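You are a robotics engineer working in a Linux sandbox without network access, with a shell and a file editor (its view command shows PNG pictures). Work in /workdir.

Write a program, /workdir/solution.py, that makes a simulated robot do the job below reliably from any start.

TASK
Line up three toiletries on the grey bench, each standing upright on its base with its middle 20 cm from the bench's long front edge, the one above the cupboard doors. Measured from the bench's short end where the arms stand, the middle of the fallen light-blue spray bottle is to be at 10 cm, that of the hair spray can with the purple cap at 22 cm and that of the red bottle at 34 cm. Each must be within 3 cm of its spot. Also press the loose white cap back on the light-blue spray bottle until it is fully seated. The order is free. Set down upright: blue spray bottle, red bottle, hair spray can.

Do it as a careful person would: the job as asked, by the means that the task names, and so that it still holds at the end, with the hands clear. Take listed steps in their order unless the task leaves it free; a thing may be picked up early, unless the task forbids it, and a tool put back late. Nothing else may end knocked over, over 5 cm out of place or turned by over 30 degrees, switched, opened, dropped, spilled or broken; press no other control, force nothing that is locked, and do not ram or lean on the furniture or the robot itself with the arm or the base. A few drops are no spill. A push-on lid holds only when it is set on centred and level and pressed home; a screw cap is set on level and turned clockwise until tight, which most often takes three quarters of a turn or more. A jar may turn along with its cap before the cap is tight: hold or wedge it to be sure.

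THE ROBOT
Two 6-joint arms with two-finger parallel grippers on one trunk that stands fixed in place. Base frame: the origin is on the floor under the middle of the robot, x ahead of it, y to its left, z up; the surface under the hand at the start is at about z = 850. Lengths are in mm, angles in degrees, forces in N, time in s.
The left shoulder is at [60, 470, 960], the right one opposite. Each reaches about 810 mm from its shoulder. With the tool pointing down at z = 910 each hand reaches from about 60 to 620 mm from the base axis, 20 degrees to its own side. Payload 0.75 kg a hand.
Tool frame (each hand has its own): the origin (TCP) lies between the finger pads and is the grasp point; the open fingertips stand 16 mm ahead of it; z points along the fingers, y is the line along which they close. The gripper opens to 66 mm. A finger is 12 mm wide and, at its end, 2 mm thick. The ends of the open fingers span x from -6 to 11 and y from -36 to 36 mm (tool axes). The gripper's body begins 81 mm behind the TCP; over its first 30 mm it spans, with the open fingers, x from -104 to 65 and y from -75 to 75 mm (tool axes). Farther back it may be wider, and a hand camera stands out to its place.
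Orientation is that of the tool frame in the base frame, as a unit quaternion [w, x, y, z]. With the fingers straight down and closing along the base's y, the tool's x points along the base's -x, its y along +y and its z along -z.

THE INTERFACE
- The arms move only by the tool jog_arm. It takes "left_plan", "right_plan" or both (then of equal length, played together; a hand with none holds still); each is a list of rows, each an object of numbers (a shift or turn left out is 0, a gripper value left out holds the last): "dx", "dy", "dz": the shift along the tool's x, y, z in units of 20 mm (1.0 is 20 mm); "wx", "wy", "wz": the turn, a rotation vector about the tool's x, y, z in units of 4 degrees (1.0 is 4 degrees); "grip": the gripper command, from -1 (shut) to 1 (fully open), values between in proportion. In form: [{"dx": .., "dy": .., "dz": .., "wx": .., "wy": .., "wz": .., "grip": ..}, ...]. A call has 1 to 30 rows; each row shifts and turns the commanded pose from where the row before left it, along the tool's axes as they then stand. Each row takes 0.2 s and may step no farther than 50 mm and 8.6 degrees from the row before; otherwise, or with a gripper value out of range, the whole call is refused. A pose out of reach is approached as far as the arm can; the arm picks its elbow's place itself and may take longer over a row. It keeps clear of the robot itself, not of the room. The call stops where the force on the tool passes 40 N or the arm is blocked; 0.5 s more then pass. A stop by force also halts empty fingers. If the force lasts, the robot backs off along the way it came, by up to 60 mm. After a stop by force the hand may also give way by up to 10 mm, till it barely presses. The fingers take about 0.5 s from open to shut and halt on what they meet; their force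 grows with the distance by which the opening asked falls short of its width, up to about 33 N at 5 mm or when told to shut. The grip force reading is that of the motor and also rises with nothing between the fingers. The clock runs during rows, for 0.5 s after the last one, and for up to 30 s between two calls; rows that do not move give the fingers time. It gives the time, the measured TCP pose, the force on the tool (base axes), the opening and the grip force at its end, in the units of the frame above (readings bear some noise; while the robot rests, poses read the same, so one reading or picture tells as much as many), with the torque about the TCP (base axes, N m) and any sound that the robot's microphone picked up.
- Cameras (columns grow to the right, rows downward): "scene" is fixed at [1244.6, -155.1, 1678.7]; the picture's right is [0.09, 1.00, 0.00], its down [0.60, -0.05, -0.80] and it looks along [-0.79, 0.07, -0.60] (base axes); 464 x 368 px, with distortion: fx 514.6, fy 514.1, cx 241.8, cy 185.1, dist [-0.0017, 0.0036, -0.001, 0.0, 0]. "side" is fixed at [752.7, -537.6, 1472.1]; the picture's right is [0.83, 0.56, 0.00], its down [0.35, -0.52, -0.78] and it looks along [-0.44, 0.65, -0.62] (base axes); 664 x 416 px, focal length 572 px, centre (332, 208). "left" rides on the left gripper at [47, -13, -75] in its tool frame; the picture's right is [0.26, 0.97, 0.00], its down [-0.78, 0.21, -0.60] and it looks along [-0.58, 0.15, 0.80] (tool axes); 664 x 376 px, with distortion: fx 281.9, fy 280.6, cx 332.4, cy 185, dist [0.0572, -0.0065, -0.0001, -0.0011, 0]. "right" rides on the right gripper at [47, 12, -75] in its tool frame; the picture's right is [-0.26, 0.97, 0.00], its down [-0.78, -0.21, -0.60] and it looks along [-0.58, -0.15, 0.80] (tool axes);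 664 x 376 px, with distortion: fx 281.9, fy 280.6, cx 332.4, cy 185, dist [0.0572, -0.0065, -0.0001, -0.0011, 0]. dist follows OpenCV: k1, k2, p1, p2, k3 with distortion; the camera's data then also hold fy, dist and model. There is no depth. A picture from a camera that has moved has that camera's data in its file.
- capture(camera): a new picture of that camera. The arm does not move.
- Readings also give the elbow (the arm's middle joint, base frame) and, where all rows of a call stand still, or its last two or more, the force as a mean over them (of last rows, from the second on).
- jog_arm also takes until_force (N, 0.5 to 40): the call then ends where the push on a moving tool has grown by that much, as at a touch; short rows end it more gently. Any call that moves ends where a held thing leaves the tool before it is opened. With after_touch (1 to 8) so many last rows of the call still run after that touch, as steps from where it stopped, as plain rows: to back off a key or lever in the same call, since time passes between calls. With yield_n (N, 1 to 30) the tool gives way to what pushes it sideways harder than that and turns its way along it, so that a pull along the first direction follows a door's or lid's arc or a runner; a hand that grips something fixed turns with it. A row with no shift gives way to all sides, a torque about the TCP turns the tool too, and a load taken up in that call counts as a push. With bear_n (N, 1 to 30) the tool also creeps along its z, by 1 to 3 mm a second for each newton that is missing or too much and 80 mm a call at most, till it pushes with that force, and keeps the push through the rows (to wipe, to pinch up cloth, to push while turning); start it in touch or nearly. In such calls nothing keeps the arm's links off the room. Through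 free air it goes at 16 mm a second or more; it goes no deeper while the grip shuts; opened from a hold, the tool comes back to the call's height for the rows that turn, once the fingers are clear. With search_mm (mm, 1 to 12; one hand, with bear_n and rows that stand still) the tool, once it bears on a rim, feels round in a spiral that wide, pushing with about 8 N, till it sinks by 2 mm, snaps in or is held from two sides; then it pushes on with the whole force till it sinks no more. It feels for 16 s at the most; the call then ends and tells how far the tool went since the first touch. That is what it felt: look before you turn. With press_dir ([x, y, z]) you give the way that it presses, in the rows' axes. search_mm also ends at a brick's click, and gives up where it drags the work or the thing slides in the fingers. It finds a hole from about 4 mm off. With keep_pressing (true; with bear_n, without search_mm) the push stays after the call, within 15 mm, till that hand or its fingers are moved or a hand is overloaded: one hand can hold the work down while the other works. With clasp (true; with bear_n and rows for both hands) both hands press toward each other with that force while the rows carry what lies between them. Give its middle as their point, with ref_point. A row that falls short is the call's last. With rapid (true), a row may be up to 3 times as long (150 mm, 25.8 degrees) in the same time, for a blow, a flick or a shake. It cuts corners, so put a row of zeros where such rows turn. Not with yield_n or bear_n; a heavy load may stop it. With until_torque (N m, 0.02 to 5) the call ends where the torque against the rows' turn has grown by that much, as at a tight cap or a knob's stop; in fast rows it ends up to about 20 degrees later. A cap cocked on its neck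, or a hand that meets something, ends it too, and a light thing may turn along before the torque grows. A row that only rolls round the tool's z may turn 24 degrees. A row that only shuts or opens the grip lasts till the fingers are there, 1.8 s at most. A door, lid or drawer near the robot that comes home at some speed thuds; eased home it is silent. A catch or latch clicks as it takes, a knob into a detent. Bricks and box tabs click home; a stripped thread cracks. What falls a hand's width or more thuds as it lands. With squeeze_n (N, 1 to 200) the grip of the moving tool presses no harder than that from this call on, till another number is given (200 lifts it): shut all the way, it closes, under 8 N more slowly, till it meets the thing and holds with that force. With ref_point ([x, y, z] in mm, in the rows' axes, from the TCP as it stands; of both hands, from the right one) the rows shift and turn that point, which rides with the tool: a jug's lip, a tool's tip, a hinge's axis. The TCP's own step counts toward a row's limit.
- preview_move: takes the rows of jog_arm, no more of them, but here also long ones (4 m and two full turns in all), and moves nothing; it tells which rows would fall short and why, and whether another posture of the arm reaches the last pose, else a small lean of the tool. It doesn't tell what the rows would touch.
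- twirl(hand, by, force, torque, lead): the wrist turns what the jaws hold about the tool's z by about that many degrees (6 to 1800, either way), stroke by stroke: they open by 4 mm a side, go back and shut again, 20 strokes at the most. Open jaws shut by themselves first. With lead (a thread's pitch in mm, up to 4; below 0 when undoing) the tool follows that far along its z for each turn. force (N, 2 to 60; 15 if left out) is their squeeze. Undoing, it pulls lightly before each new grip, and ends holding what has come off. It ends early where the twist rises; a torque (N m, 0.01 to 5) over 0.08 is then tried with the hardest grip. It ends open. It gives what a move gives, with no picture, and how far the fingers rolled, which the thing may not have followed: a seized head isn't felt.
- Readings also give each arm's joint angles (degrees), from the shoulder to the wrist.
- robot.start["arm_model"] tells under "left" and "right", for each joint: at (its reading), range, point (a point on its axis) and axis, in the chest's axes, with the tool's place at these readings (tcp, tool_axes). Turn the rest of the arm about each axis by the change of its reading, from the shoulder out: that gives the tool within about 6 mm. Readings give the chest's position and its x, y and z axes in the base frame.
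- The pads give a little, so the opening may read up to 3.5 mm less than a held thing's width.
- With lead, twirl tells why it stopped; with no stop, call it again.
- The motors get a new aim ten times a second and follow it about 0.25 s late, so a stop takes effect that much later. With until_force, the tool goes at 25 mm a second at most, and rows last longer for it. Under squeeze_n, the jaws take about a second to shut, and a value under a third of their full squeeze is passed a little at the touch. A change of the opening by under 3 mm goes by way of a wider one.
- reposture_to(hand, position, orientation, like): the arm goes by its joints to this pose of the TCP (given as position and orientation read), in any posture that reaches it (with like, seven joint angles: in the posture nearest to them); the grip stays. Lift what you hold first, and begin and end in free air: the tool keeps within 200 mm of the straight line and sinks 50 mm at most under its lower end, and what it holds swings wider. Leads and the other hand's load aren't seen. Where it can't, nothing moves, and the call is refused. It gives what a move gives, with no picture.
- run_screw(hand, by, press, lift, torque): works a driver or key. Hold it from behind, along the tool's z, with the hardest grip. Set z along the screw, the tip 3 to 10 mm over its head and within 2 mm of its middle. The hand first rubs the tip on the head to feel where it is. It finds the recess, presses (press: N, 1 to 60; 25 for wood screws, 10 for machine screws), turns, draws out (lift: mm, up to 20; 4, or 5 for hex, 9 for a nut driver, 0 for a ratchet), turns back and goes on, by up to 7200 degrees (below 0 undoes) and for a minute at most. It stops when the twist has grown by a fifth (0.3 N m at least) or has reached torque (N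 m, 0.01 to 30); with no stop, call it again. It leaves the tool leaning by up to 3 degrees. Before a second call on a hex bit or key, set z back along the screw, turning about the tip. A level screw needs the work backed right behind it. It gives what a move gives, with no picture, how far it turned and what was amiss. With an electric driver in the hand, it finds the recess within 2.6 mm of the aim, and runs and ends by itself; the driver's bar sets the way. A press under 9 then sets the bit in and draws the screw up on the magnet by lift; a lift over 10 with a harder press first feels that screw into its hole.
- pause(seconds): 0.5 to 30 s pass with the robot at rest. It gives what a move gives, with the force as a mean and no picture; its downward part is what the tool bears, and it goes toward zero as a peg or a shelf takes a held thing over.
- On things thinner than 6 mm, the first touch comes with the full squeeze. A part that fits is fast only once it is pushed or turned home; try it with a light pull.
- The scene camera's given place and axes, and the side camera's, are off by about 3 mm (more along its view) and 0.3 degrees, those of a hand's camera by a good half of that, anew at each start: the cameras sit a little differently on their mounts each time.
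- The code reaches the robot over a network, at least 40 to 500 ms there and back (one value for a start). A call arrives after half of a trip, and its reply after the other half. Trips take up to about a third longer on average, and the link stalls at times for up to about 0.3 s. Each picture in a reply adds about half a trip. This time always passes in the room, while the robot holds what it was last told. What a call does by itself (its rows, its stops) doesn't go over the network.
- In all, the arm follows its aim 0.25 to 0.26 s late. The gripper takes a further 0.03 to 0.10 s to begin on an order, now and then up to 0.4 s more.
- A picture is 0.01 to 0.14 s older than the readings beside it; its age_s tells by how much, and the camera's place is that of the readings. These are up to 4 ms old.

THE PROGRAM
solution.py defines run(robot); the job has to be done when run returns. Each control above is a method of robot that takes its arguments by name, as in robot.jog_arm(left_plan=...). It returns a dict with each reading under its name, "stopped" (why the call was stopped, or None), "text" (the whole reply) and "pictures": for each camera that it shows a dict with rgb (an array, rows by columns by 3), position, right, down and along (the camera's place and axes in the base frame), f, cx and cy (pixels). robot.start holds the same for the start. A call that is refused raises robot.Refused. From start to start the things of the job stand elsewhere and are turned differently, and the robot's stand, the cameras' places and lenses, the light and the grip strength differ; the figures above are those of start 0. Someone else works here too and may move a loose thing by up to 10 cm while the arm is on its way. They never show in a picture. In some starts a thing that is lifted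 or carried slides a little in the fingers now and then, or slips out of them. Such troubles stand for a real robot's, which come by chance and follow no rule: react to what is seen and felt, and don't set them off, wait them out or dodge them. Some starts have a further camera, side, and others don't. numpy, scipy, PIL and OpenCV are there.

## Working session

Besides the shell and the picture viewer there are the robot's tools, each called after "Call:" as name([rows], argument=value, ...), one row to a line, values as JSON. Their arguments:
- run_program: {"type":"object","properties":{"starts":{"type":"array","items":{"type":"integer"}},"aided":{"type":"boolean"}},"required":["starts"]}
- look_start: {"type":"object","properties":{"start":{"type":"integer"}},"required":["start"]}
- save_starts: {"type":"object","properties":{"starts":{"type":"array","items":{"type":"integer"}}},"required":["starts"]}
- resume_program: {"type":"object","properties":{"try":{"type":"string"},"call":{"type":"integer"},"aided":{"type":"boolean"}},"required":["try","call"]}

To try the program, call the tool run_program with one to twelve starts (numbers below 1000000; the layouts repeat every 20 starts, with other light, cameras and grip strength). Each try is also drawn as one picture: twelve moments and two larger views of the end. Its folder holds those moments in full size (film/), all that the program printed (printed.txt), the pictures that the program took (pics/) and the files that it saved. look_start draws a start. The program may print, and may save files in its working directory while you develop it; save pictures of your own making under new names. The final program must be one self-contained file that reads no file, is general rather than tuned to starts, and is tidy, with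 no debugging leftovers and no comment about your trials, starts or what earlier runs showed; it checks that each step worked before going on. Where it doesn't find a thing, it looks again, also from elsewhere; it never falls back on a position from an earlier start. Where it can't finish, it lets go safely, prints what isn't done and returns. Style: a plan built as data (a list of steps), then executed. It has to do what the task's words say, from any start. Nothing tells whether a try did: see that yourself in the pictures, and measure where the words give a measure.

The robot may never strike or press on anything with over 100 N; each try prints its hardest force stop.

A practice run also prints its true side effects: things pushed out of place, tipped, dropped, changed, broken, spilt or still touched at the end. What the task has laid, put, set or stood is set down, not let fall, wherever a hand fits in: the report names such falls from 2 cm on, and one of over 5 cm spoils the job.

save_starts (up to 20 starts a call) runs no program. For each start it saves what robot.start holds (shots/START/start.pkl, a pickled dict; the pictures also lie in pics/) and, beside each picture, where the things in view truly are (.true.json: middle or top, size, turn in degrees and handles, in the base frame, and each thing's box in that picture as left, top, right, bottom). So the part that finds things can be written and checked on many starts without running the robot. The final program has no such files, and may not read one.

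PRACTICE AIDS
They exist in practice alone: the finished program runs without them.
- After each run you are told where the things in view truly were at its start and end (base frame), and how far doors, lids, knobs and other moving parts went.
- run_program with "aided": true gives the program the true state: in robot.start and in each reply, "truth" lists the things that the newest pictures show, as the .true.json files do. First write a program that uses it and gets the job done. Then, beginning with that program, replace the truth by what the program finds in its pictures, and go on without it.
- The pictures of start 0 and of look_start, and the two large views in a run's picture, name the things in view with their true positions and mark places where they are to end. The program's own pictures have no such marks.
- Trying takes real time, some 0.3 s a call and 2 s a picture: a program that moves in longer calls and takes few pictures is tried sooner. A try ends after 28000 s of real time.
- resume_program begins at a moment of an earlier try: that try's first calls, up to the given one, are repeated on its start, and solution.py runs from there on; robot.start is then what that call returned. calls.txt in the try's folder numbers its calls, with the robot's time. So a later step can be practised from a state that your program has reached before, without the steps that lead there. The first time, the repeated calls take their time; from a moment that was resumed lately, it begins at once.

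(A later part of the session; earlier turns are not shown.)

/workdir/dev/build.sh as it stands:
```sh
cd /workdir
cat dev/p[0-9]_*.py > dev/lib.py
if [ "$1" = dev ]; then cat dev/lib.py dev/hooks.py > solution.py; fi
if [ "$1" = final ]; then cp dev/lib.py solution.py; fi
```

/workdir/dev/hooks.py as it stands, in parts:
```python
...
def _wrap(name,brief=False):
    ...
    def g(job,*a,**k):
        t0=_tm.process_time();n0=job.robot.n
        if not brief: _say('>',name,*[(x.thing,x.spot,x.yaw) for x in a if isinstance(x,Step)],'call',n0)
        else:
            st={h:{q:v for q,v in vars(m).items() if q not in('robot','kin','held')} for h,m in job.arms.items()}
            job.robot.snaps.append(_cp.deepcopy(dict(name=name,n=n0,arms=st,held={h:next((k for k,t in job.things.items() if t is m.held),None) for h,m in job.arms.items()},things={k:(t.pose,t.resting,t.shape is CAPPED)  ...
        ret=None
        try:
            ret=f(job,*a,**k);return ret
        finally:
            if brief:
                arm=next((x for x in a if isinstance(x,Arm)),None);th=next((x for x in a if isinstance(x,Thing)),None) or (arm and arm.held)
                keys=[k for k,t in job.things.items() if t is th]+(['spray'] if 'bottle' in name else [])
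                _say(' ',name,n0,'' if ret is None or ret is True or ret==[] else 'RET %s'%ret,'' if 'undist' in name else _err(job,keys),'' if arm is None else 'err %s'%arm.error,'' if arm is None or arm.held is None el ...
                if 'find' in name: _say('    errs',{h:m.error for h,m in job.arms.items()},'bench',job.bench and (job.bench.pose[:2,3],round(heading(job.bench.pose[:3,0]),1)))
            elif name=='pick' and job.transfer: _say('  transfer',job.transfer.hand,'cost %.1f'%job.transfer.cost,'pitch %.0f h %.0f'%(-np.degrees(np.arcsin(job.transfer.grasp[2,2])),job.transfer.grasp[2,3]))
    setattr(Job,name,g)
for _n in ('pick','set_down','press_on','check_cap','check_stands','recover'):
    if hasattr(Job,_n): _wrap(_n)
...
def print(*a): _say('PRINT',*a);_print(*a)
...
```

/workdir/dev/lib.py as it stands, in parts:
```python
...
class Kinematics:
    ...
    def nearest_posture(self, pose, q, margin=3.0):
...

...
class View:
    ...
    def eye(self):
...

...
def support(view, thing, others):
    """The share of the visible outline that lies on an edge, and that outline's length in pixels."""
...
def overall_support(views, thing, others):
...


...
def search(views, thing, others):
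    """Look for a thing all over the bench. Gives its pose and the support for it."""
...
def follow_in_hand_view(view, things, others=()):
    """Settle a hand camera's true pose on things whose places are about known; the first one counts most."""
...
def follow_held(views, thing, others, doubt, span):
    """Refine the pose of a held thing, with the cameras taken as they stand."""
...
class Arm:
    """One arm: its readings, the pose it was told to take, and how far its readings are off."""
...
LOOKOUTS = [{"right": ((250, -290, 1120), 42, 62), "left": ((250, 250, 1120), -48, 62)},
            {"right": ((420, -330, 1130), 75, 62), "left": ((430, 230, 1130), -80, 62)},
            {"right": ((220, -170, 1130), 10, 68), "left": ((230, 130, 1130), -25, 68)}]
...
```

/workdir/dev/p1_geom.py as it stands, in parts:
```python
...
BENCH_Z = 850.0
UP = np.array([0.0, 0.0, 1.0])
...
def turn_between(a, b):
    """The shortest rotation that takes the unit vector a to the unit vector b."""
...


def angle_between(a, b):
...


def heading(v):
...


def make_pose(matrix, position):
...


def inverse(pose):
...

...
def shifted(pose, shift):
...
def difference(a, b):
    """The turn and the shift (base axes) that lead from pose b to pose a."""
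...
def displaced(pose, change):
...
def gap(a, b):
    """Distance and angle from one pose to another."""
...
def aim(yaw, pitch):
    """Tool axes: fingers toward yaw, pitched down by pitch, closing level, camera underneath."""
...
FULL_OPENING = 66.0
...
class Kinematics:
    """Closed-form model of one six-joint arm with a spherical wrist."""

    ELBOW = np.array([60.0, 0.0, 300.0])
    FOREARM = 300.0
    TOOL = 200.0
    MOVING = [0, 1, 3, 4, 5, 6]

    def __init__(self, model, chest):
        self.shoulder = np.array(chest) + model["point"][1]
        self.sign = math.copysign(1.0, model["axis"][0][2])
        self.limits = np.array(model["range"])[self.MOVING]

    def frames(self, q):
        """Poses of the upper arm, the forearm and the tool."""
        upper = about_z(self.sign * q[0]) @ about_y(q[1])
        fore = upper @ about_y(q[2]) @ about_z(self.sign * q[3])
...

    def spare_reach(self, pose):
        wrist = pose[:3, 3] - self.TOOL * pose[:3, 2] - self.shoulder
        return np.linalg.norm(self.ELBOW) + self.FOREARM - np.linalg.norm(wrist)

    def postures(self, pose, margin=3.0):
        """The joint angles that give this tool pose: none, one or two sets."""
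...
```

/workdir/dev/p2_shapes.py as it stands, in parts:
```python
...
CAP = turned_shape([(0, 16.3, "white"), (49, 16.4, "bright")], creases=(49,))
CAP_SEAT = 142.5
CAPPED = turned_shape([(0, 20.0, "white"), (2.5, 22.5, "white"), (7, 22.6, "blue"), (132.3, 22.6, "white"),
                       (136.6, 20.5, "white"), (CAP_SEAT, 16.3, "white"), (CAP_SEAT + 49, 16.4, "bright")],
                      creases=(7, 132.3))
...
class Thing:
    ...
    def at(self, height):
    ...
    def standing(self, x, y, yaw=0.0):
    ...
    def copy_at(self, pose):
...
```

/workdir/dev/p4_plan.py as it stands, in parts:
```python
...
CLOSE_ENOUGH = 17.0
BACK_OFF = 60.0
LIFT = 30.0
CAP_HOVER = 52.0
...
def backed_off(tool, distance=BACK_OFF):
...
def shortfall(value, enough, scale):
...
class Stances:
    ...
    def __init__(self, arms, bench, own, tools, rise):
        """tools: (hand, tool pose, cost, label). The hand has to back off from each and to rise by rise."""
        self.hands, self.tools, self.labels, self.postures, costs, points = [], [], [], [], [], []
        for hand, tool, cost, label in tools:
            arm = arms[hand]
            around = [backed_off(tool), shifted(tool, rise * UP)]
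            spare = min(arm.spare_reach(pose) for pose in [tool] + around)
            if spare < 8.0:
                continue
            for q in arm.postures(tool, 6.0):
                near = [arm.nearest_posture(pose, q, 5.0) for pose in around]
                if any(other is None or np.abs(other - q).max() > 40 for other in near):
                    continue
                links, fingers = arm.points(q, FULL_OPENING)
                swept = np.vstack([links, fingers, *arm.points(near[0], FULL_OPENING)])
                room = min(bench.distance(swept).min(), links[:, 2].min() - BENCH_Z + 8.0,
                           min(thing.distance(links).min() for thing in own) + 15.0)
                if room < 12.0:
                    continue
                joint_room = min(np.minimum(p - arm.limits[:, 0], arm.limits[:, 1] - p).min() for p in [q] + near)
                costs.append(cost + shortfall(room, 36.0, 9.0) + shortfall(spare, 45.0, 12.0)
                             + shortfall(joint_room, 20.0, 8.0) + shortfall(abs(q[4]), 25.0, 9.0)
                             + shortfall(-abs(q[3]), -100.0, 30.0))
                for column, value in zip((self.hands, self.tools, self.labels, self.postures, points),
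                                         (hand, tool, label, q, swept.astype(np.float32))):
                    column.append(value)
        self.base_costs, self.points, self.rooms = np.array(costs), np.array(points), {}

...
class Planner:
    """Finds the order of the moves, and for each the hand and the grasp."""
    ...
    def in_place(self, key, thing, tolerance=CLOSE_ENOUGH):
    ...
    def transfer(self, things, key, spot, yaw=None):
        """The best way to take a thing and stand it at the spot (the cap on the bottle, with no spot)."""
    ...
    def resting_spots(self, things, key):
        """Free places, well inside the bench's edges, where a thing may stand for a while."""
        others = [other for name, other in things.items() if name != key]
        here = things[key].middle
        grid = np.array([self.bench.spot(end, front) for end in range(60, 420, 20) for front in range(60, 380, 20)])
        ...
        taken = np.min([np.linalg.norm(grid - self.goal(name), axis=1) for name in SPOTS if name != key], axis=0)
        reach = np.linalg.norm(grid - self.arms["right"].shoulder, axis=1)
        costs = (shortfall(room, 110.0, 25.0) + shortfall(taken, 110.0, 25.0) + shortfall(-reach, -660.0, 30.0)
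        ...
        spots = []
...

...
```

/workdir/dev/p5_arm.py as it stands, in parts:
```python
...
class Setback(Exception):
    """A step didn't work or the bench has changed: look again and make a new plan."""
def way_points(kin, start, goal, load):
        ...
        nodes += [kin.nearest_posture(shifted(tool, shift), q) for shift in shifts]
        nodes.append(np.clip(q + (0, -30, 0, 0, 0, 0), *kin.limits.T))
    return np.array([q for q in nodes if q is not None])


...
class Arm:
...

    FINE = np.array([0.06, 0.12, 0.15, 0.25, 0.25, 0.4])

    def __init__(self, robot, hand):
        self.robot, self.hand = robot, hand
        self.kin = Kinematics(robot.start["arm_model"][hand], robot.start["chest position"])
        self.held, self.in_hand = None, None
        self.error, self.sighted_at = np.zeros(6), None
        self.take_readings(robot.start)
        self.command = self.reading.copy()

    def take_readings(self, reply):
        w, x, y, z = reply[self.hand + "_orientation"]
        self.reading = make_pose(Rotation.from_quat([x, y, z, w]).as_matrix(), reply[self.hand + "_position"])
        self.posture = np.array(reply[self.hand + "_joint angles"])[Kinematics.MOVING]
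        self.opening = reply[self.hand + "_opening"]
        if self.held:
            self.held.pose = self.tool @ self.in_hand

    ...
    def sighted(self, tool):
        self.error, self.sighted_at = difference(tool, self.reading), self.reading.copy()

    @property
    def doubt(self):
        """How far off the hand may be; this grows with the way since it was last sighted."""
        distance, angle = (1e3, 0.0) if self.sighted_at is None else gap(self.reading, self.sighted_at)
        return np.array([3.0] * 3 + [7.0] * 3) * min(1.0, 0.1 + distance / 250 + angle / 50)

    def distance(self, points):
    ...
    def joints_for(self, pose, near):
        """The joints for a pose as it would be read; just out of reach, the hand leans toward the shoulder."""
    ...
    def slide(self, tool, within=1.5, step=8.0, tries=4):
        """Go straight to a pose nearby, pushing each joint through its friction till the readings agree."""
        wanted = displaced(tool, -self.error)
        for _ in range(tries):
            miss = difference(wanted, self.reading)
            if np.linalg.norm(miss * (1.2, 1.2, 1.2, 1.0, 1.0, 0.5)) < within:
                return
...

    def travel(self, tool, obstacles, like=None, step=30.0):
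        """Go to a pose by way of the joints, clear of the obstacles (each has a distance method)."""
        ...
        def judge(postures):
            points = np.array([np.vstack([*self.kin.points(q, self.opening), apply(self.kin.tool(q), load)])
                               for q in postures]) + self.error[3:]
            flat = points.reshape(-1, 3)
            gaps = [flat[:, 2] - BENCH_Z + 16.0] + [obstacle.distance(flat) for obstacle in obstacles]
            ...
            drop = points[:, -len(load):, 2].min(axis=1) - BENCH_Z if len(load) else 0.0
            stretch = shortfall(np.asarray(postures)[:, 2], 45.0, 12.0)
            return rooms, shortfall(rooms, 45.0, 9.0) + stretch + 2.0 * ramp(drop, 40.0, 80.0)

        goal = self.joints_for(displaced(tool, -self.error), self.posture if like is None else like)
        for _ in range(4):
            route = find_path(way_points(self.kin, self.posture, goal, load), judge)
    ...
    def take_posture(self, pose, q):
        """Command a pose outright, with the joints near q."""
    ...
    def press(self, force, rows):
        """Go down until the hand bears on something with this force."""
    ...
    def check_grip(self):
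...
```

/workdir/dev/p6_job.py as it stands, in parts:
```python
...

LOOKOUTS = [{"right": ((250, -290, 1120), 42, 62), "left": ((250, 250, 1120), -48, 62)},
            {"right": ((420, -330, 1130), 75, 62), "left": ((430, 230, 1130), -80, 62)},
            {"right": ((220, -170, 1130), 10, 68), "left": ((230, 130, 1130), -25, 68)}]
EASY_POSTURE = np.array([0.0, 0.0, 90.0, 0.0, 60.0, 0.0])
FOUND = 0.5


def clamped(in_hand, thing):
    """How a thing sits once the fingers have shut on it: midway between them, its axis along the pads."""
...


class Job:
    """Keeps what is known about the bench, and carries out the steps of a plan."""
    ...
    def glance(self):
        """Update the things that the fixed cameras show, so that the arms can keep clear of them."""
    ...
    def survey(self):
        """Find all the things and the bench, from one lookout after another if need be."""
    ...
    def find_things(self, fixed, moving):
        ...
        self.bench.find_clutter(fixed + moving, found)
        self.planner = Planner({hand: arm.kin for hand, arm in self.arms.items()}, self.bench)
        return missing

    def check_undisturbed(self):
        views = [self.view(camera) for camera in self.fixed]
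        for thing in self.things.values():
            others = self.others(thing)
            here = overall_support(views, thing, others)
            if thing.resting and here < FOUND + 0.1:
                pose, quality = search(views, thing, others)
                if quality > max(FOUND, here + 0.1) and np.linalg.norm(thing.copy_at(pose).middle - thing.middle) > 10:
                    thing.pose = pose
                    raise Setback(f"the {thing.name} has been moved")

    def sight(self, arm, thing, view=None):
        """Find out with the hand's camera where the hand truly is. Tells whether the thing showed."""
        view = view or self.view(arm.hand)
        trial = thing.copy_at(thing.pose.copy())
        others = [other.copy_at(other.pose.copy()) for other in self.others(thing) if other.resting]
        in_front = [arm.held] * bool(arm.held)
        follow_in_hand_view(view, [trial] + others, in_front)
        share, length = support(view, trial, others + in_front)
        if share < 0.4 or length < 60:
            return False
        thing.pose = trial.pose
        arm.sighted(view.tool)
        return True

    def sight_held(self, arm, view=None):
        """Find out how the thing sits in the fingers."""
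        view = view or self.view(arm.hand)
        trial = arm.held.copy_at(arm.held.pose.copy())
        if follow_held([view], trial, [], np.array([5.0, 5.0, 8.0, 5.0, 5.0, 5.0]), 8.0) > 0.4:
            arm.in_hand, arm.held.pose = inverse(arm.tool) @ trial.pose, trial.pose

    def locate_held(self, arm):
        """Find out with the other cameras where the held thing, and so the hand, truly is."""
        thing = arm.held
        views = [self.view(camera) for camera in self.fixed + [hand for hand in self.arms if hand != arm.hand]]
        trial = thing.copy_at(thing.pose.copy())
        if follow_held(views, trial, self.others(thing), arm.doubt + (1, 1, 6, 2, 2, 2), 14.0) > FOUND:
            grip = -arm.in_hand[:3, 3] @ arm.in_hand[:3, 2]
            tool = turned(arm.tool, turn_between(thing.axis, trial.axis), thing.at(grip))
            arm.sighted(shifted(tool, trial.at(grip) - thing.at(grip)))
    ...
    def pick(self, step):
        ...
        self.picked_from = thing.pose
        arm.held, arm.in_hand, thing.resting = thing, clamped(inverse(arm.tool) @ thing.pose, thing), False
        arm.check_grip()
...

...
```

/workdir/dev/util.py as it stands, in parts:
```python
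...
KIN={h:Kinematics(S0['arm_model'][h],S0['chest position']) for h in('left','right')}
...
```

```bash
cd /workdir && python3 - <<'E'
import re
def sub(path,a,b,n=1):
    s=open(path).read(); assert s.count(a)>=1,(path,a); open(path,'w').write(s.replace(a,b) if n==0 else s.replace(a,b,n))
g='dev/p1_geom.py'
sub(g,'''    MOVING = [0, 1, 3, 4, 5, 6]
''','''    MOVING = [0, 1, 3, 4, 5, 6]
    LEAN_BACK = 14.0
''')
sub(g,'''        self.limits = np.array(model["range"])[self.MOVING]
''','''        self.limits = np.array(model["range"], float)[self.MOVING]
        self.limits[1, 0] = -self.LEAN_BACK  # a wall may stand close behind the elbow
''')
sub(g,'''    def spare_reach(self, pose):''','''    def jacobian(self, q):
        tool = self.tool(q)
        return np.column_stack([difference(self.tool(q + 0.1 * joint), tool) / 0.1 for joint in np.eye(6)])

    def spare_reach(self, pose):''')
p='dev/p4_plan.py'
sub(p,'''            arm = arms[hand]
''','''            arm, idle = arms[hand].kin, [other for name, other in arms.items() if name != hand]
''')
sub(p,'''                room = min(bench.distance(swept).min(), links[:, 2].min() - BENCH_Z + 8.0,
''','''                room = min(*(body.distance(swept).min() for body in [bench, *idle]), links[:, 2].min() - BENCH_Z + 8.0,
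''')
sub(p,'self.arms["right"].shoulder','self.arms["right"].kin.shoulder')
a='dev/p5_arm.py'
sub(a,'''        nodes.append(np.clip(q + (0, -30, 0, 0, 0, 0), *kin.limits.T))
''','''        nodes.append(np.clip(q + (0, -25, -10, 0, 0, 0), kin.limits[:, 0] + 6, kin.limits[:, 1] - 6))
''')
sub(a,'''    FINE = np.array([0.06, 0.12, 0.15, 0.25, 0.25, 0.4])
''','''    FINE = np.array([0.06, 0.12, 0.15, 0.25, 0.25, 0.4])
    JOINT_DOUBT = np.array([1.0, 0.7, 0.6, 2.2, 1.3, 2.5])
    SIGHTING_DOUBT = np.array([0.7] * 3 + [3.0] * 3)
''')
sub(a,'''        self.error, self.sighted_at = np.zeros(6), None
        self.take_readings''','''        self.offsets, self.unexplained, self.sightings, self.sighted_at = np.zeros(6), np.zeros(6), [], None
        self.take_readings''')
sub(a,'''        self.opening = reply[self.hand + "_opening"]
''','''        self.opening = reply[self.hand + "_opening"]
        self.error = self.error_at(self.posture)
''')
sub(a,'''        self.error, self.sighted_at = difference(tool, self.reading), self.reading.copy()

    @property
    def doubt(self):
        """How far off the hand may be; this grows with the way since it was last sighted."""
        distance, angle = (1e3, 0.0) if self.sighted_at is None else gap(self.reading, self.sighted_at)
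        return np.array([3.0] * 3 + [7.0] * 3) * min(1.0, 0.1 + distance / 250 + angle / 50)
''','''        """Take in where the hand was seen, and explain what can be by offsets of the joints."""
        self.error, self.sighted_at = difference(tool, self.reading), self.reading.copy()
        self.sightings = [(q, error) for q, error in self.sightings if np.abs(q - self.posture).max() > 25]
        self.sightings.append((self.posture, self.error))
        rows = np.vstack([self.kin.jacobian(q) / self.SIGHTING_DOUBT[:, None] for q, _ in self.sightings])
        errors = np.concatenate([error / self.SIGHTING_DOUBT for _, error in self.sightings])
        self.offsets = np.linalg.solve(rows.T @ rows + np.diag(self.JOINT_DOUBT ** -2.0), rows.T @ errors)
        self.unexplained = self.error - self.kin.jacobian(self.posture) @ self.offsets

    def strangeness(self, q):
        """From 0 where the hand was last sighted to 1 far from there."""
        distance, angle = (1e3, 0.0) if self.sighted_at is None else gap(self.kin.tool(q), self.sighted_at)
        return min(1.0, distance / 250 + angle / 50)

    def error_at(self, q):
        return self.kin.jacobian(q) @ self.offsets + self.unexplained * (1.0 - self.strangeness(q) ** 3)

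    @property
    def doubt(self):
        """How far off the hand may be."""
        return np.array([3.0] * 3 + [7.0 if self.sightings else 10.0] * 3) * min(1.0, 0.1 + self.strangeness(self.posture))
''')
sub(a,'''        wanted = displaced(tool, -self.error)
        for _ in range(tries):
            miss''','''        for _ in range(tries):
            wanted = displaced(tool, -self.error)
            miss''')
sub(a,'''                               for q in postures]) + self.error[3:]
''','''                               for q in postures + self.offsets])
''')
sub(a,'''            stretch = shortfall(np.asarray(postures)[:, 2], 45.0, 12.0)''','''            stretch = shortfall(postures[:, 2], 45.0, 12.0)''')
sub(a,'''        goal = self.joints_for(displaced(tool, -self.error), self.posture if like is None else like)
''','''        goal = self.joints_for(tool, self.posture if like is None else like)
        goal = self.joints_for(displaced(tool, -self.error_at(goal)), goal)
''')
j='dev/p6_job.py'
s=open(j).read()
s=s[:s.index('LOOKOUTS')]+'''LOOKOUTS = [{"right": ((300, -228, 1160), 58, 84), "left": ((300, 222, 1150), -65, 84)},
            {"right": ((210, -122, 1160), 25, 72), "left": ((215, 180, 1150), -45, 86)},
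            {"right": ((430, -300, 1160), 80, 78), "left": ((430, 260, 1150), -85, 78)}]
'''+s[s.index('EASY_POSTURE'):]
open(j,'w').write(s)
sub(j,'Planner({hand: arm.kin for hand, arm in self.arms.items()}, self.bench)','Planner(self.arms, self.bench)')
s=open(j).read()
s=s[:s.index('    def check_undisturbed')]+'''    def check_undisturbed(self):
        views = [self.view(camera) for camera in self.fixed]
        for thing in self.things.values():
            others = self.others(thing)
            here = overall_support(views, thing, others)
            if thing.resting and here < FOUND + 0.1:
                pose, quality = search(views, thing, others)
                if quality > max(FOUND, here + 0.1) and np.linalg.norm(thing.copy_at(pose).middle - thing.middle) > 10:
                    thing.pose = pose
                    raise Setback(f"the {thing.name} has been moved")

    def sight(self, arm, thing, view=None):
        """Find out with the hand's camera where the hand truly is. Tells whether the thing showed."""
        view = view or self.view(arm.hand)
        trial = thing.copy_at(thing.pose.copy())
        others = [other.copy_at(other.pose.copy()) for other in self.others(thing) if other.resting]
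        in_front = [arm.held] * bool(arm.held)
        follow_in_hand_view(view, [trial] + others, in_front)
        share, length = support(view, trial, others + in_front)
        if share < 0.4 or length < 60:
            return False
        thing.pose = trial.pose
        arm.sighted(view.tool)
        return True

    def sight_held(self, arm, view=None):
        """Find out where the held thing is: the cap with the hand's own camera, a bottle with all the others."""
        trial = arm.held.copy_at(arm.held.pose.copy())
        if trial.shape is CAP:
            quality = follow_held([view or self.view(arm.hand)], trial, [], np.array([5, 5, 8, 5, 5, 5.0]), 8.0) + 0.1
        else:
            views = [self.view(camera) for camera in [*self.fixed, *self.arms] if camera != arm.hand]
            quality = follow_held(views, trial, self.others(arm.held), np.array([5, 5, 7, 8, 8, 8.0]), 14.0)
        if quality > FOUND:
            arm.in_hand, arm.held.pose = inverse(arm.tool) @ trial.pose, trial.pose

    def sight_cap_on_bottle(self, arm):
        """Where the held cap is, measured from its seat on the bottle."""
        view, bottle = self.view(arm.hand), self.things["spray"]
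        self.sight_held(arm, view)
        if not self.sight(arm, bottle, view):
            raise Setback(f"the {bottle.name} isn't where it was")
        arm.held.pose = arm.tool @ arm.in_hand
        return arm.held.at(0.0) - bottle.at(CAP_SEAT)

    # moving

    def obstacles(self, arm):
        things = [thing for thing in self.things.values() if thing.pose is not None and thing is not arm.held]
        return things + [other for other in self.arms.values() if other is not arm] + [self.bench] * bool(self.bench)

    def park(self, arm, lookout):
        if self.parked.get(arm.hand) is not lookout:
            position, yaw, pitch = lookout[arm.hand]
            self.parked[arm.hand] = None
            arm.travel(make_pose(aim(yaw, pitch), position), self.obstacles(arm), like=EASY_POSTURE, step=40.0)
            self.parked[arm.hand] = lookout

    def holding_upright(self, arm, base):
        """The tool pose, near the planned one, that holds the thing upright with its base at this point."""
        pose = self.transfer.target @ self.transfer.grasp @ arm.in_hand
        return make_pose(turn_between(pose[:3, 2], UP) @ pose[:3, :3], base) @ inverse(arm.in_hand)

    def let_go(self, arm):
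        thing, arm.held = arm.held, None
        thing.resting = True
        arm.open_to(arm.opening + 6, rows=3)
        arm.open_to(FULL_OPENING)
        arm.take_posture(arm.reading, arm.posture)
        arm.slide(backed_off(arm.tool), within=15.0, step=12.0)

    def seat_cap(self, arm):
        """Lower the cap over the neck and press. Tells whether it went home."""
        bottle = self.things["spray"]
        for height, within in ((CAP_HOVER - 4, 2.0), (28.0, 1.2), (25.0, 1.2)):
            self.sight_cap_on_bottle(arm)
            arm.slide(self.holding_upright(arm, bottle.at(CAP_SEAT + height)), within, step=4.0)
        for force in (4.0, 11.0, 20.0):
            snapped = "snap" in str(arm.press(force, rows=10).get("heard"))
            if snapped or self.sight_cap_on_bottle(arm)[2] > 12.0:
                break
        arm.press(3.0, rows=8)
        return snapped

    # steps

    def pick(self, step):
        thing = self.things[step.thing]
        self.transfer = self.planner.transfer(self.things, step.thing, step.spot, step.yaw)
        if self.transfer is None:
            raise Setback(f"no grasp on the {thing.name}")
        arm = self.arm = self.arms[self.transfer.hand]
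        grasp = self.transfer.grasp
        self.parked[arm.hand] = None
        arm.travel(backed_off(thing.pose @ grasp, BACK_OFF + 8), self.obstacles(arm), like=self.transfer.posture)
        self.check_undisturbed()
        for distance, within in ((BACK_OFF - 14, 3.0), (0.0, 2.0)):
            if not self.sight(arm, thing):
                raise Setback(f"the {thing.name} isn't where it was")
            arm.slide(backed_off(thing.pose @ grasp, distance), within)
        if self.sight(arm, thing):
            arm.slide(thing.pose @ grasp, within=3.0)
        arm.open_to(0.0, rows=2)
        self.picked_from = thing.pose
        arm.held, arm.in_hand, thing.resting = thing, clamped(inverse(arm.tool) @ thing.pose, thing), False
        arm.check_grip()
        arm.slide(shifted(arm.tool, LIFT * UP), within=6.0)
        self.sight_held(arm)

    def set_down(self, step):
        arm, thing = self.arm, self.arm.held
        arm.travel(self.holding_upright(arm, step.spot + LIFT * UP), self.obstacles(arm),
                   like=self.transfer.end_posture, step=22.0)
        for _ in range(3):
            self.sight_held(arm)
            tilt = angle_between(thing.axis, UP)
            arm.slide(self.holding_upright(arm, step.spot + 14.0 * UP), within=2.5)
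            if tilt < 3.0:
                break
        arm.press(3.0, rows=10)
        thing.pose = thing.standing(*thing.pose[:2, 3], heading(thing.pose[:3, 0]))
        self.let_go(arm)

    def check_stands(self, step):
        self.survey()
        thing = self.things[step.thing]
        if not thing.upright or np.linalg.norm((thing.middle - step.spot)[:2]) > CLOSE_ENOUGH:
            raise Setback(f"the {thing.name} doesn't stand where it should")

    def press_on(self, step):
        arm, bottle = self.arm, self.things["spray"]
        arm.travel(self.holding_upright(arm, bottle.at(CAP_SEAT + CAP_HOVER + 6)), self.obstacles(arm),
                   like=self.transfer.end_posture, step=22.0)
        self.check_undisturbed()
        for _ in range(3):
            if self.seat_cap(arm):
                self.let_go(arm)
                bottle.shape = CAPPED
                del self.things["cap"]
                return
            arm.take_posture(arm.reading, arm.posture)
            arm.slide(shifted(arm.tool, (bottle.at(CAP_SEAT + CAP_HOVER) - arm.held.at(0.0)) * UP), within=6.0)
        raise Setback("the cap doesn't snap on")

    def check_cap(self, step):
        self.survey()

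    # after a setback

    def put_back(self, arm):
        """Set the held thing down where it came from or, with no way there, where it is."""
        thing = arm.held
        try:
            tool = self.picked_from @ inverse(arm.in_hand)
            arm.travel(shifted(tool, LIFT * UP), self.obstacles(arm), like=self.transfer.posture, step=22.0)
            arm.slide(shifted(tool, 14.0 * UP), within=3.0)
        except Setback as setback:
            print("While putting back:", setback)
        if arm.held:
            arm.press(3.0, rows=15)
            thing.pose = shifted(self.picked_from, (thing.pose[:3, 3] - self.picked_from[:3, 3]) * (1, 1, 0))
            self.let_go(arm)

    def clear_hands(self):
        """Leave both hands empty, open and drawn back from whatever they were at."""
        for arm in self.arms.values():
            if arm.held:
                self.put_back(arm)
            elif arm is self.arm and not self.parked.get(arm.hand):
                arm.open_to(FULL_OPENING)
                arm.slide(backed_off(arm.tool, 40.0), within=15.0, step=12.0)
        self.arm = None
        self.glance()

    def left_to_do(self):
        return [thing.name for key, thing in self.things.items()
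                if not (self.planner and thing.resting and thing.pose is not None and self.planner.in_place(key, thing))]


def run(robot):
    job = Job(robot)
    for _ in range(ROUNDS):
        try:
            job.clear_hands()
            job.survey()
            plan = job.planner.plan(job.things)
            for step in plan:
                getattr(job, step.action)(step)
            if not plan or not job.left_to_do():
                break
        except (Setback, robot.Refused) as setback:
            print("Setback:", setback)
    print("Not done: " + ", ".join(job.left_to_do()) if job.left_to_do() else "Done.")
'''
s=s.replace('FOUND = 0.5\n','FOUND = 0.5\nROUNDS = 9\n')
open(j,'w').write(s)
sub(a,'''        self.command = self.reading.copy()
        return reply

    def open_to''','''        self.command = self.reading.copy()
        self.check_grip()
        return reply

    def open_to''')
h='dev/hooks.py'
sub(h,"'check_stands','recover')","'check_stands','clear_hands','put_back')")
sub(h,"'' if ret is None or ret is True or ret==[] else 'RET %s'%ret","'' if ret is None or ret is True or (isinstance(ret,list) and not ret) else 'RET %s'%ret")
E
sed -i 's/^def clamped(in_hand, thing):/def clamped(in_hand):/; s/clamped(inverse(arm.tool) @ thing.pose, thing)/clamped(inverse(arm.tool) @ thing.pose)/' dev/p6_job.py
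bash dev/build.sh dev; cat dev/t_plan.py
```

```text
from util import *
for s in map(int,sys.argv[1:]):
    r=pickle.load(open(f'/workdir/shots/{s}/start.pkl','rb'));T=truth(s);x0,y0=T['bench front']['top'][0]-780,T['bench front']['top'][1]+128
    th=truethings(T);V=[mkview(r,c) for c in('scene','side')]
    for v in V: fit([v],list(th.values()),doubts=[np.array([.02,.02,.03,.04,.04,.03])]*4)
    th=truethings(T)
    B=Bench((x0,y0),0);B.find_clutter(V,list(th.values()))
    t0=time.time();P=Planner(KIN,B);steps=P.plan(th);out=''
    for st in steps:
        if st.action!='pick':continue
        t=P.transfer(th,st.thing,st.spot,st.yaw);tool=th[st.thing].pose@t.grasp;t2=t.target@t.grasp
        out+=' | %s%s %s c%.0f p%.0f h%.0f y%.0f>%.0f'%(st.thing,'' if st.spot is None or st.thing in SPOTS and np.allclose(st.spot,P.goal(st.thing)) else '@%d,%d'%tuple(B.measure(st.spot)[:2]),t.hand[0],t.cost,-np.degrees(np.arcsin(t.grasp[2,2])),t.grasp[2,3],heading(tool[:3,2]) if th[st.thing].upright else np.degrees(np.arcsin(tool[2,1])),heading(t2[:3,2]))
        if st.spot is None: del th['cap']
        else: th[st.thing]=th[st.thing].copy_at(t.target)
    print(s,(x0,y0),'%.1fs'%(time.time()-t0),out,flush=True)
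```

```bash
cd /workdir && export OMP_NUM_THREADS=1 && python3 - <<'E'
s=open('dev/t_plan.py').read()
s=s.replace("t0=time.time();P=Planner(KIN,B)","""class Rb: start=r
    AR={h:Arm(Rb,h) for h in('right','left')}
    for h,a in AR.items():
        p,y,pi=LOOKOUTS[0][h];a.posture=a.kin.nearest_posture(make_pose(aim(y,pi),p),EASY_POSTURE)
        if s==0: print([a.kin.nearest_posture(make_pose(aim(L[h][1],L[h][2]),L[h][0]),EASY_POSTURE).round() for L in LOOKOUTS])
    t0=time.time();P=Planner(AR,B)""")
open('dev/t_plan.py','w').write(s)
E
cd dev; (python3 t_plan.py 0 1 2 3 4 5 6 7 8 9 > /tmp/a.txt 2>&1 &  python3 t_plan.py 10 11 12 13 14 15 16 17 18 19 > /tmp/b.txt 2>&1; wait); cat /tmp/a.txt /tmp/b.txt | cut -c1-230
```

```text
[array([ 44.,  -5.,  76.,   1., 103., -13.]), array([ 74.,  -2.,  75., -13.,  95.,  46.]), array([ 20.,   9.,  60.,  11., 105., -57.])]
[array([ 45.,  -4.,  78.,   2., 101., -20.]), array([ 63.,  -6.,  80.,  -1., 103.,  17.]), array([ 25.,  12.,  57.,  11., 104., -57.])]
0 (270.0, 80.0) 8.5s  | red r c12 p50 h125 y19>15 | cap@220,320 r c1 p72 h33 y-90>-15 | spray r c0 p-0 h94 y-0>45 | cap r c0 p72 h33 y-0>15 | can l c1 p5 h100 y-98>-75
1 (270.0, 80.0) 7.9s  | red r c8 p35 h105 y81>0 | cap@220,340 r c1 p72 h33 y-90>-30 | spray r c1 p-0 h94 y-0>45 | can l c1 p5 h100 y-97>-75 | cap r c0 p72 h33 y-15>-0
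2 (270.0, 80.0) 7.0s  | red r c4 p50 h125 y40>15 | cap@220,320 r c1 p72 h33 y-90>-15 | spray r c1 p-0 h94 y-0>45 | cap r c0 p72 h33 y-0>30 | can l c1 p5 h100 y-101>-75
3 (270.0, 80.0) 1.1s  | red r c0 p35 h125 y6>0 | spray r c2 p-0 h94 y-7>-0 | can l c1 p5 h100 y-91>-75 | cap r c16 p56 h33 y60>105
4 (270.0, 130.0) 7.8s  | red l c7 p10 h105 y-95>-60 | cap@220,320 r c6 p72 h33 y-90>-15 | spray r c9 p-0 h94 y-0>45 | cap r c3 p72 h33 y-0>90 | can l c1 p20 h100 y-86>-90
5 (320.0, 130.0) 7.5s  | red r c5 p22 h125 y72>15 | spray r c10 p-0 h108 y14>15 | can l c1 p5 h100 y-106>-75 | cap r c15 p56 h33 y60>90
6 (320.0, 130.0) 7.0s  | red r c27 p30 h153 y83>15 | cap@200,320 r c6 p72 h33 y75>-45 | spray r c11 p-0 h94 y14>45 | can l c1 p5 h100 y-90>-75 | cap r c5 p56 h33 y15>15
7 (270.0, 80.0) 1.1s  | red r c1 p22 h125 y28>-15 | spray r c2 p-0 h94 y-7>-0 | can l c1 p5 h100 y-88>-75 | cap r c16 p56 h33 y60>105
8 (270.0, 130.0) 6.8s  | can@100,60 l c0 p35 h100 y-123>-105 | red r c10 p10 h125 y38>-0 | spray r c6 p-0 h94 y-0>0 | can l c0 p20 h100 y-135>-90 | cap r c17 p80 h33 y45>45
9 (320.0, 130.0) 6.3s  | red@60,60 l c7 p22 h125 y-54>-0 | red r c8 p22 h125 y0>15 | spray r c20 p-0 h108 y14>45 | can l c1 p5 h100 y-95>-75 | cap r c15 p56 h33 y60>90
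10 (270.0, 80.0) 8.5s  | red r c9 p35 h125 y53>15 | cap@200,320 r c1 p72 h33 y-90>-30 | spray r c0 p-0 h94 y-0>45 | cap r c0 p72 h33 y-15>-0 | can l c1 p5 h100 y-93>-75
11 (270.0, 80.0) 7.1s  | spray r c1 p-0 h108 y-0>15 | can@80,60 l c0 p35 h86 y27>15 | red r c9 p50 h125 y36>15 | can l c1 p5 h100 y-90>-75 | cap r c11 p72 h33 y45>60
12 (270.0, 80.0) 1.1s  | red r c3 p35 h125 y8>0 | spray r c2 p-0 h94 y-7>-0 | can l c1 p5 h100 y-103>-75 | cap r c13 p72 h33 y45>60
13 (270.0, 130.0) 7.3s  | red r c19 p30 h153 y94>0 | cap@220,340 r c3 p72 h33 y-90>-30 | spray r c2 p-0 h94 y-0>45 | cap r c1 p64 h33 y-30>-0 | can l c0 p20 h86 y-143>-90
14 (270.0, 130.0) 7.1s  | cap@220,320 r c5 p72 h33 y-90>-15 | red l c10 p10 h105 y-113>-60 | spray r c8 p-0 h94 y-0>45 | cap r c3 p72 h33 y-0>75 | can l c1 p20 h100 y-90>-90
15 (320.0, 80.0) 7.4s  | red r c7 p10 h125 y40>-0 | cap@200,320 r c1 p72 h33 y-90>-75 | spray r c1 p-0 h94 y7>45 | cap r c0 p72 h33 y-15>0 | can l c8 p5 h100 y-113>-75
16 (270.0, 130.0) 5.8s  | red l c11 p10 h105 y-49>-60 | can@60,80 r c0 p35 h100 y14>15 | spray r c6 p-0 h94 y-0>0 | can l c0 p20 h100 y-135>-90 | cap r c13 p72 h33 y45>45
17 (270.0, 80.0) 6.9s  | red r c4 p50 h125 y55>15 | cap@220,320 r c2 p72 h33 y75>-0 | spray r c4 p-0 h94 y-0>45 | cap r c1 p72 h33 y-0>75 | can l c1 p5 h100 y-83>-75
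18 (270.0, 130.0) 6.9s  | red r c10 p35 h125 y21>0 | cap@220,320 r c3 p72 h33 y-90>-15 | spray r c9 p-0 h108 y-0>45 | cap r c2 p64 h33 y-15>45 | can l c0 p20 h100 y-128>-90
19 (270.0, 80.0) 7.2s  | red r c16 p30 h153 y13>-0 | cap@220,320 r c1 p72 h33 y-90>-15 | spray r c0 p-0 h94 y-0>45 | cap r c0 p72 h33 y-0>15 | can l c1 p5 h100 y-100>-75
```

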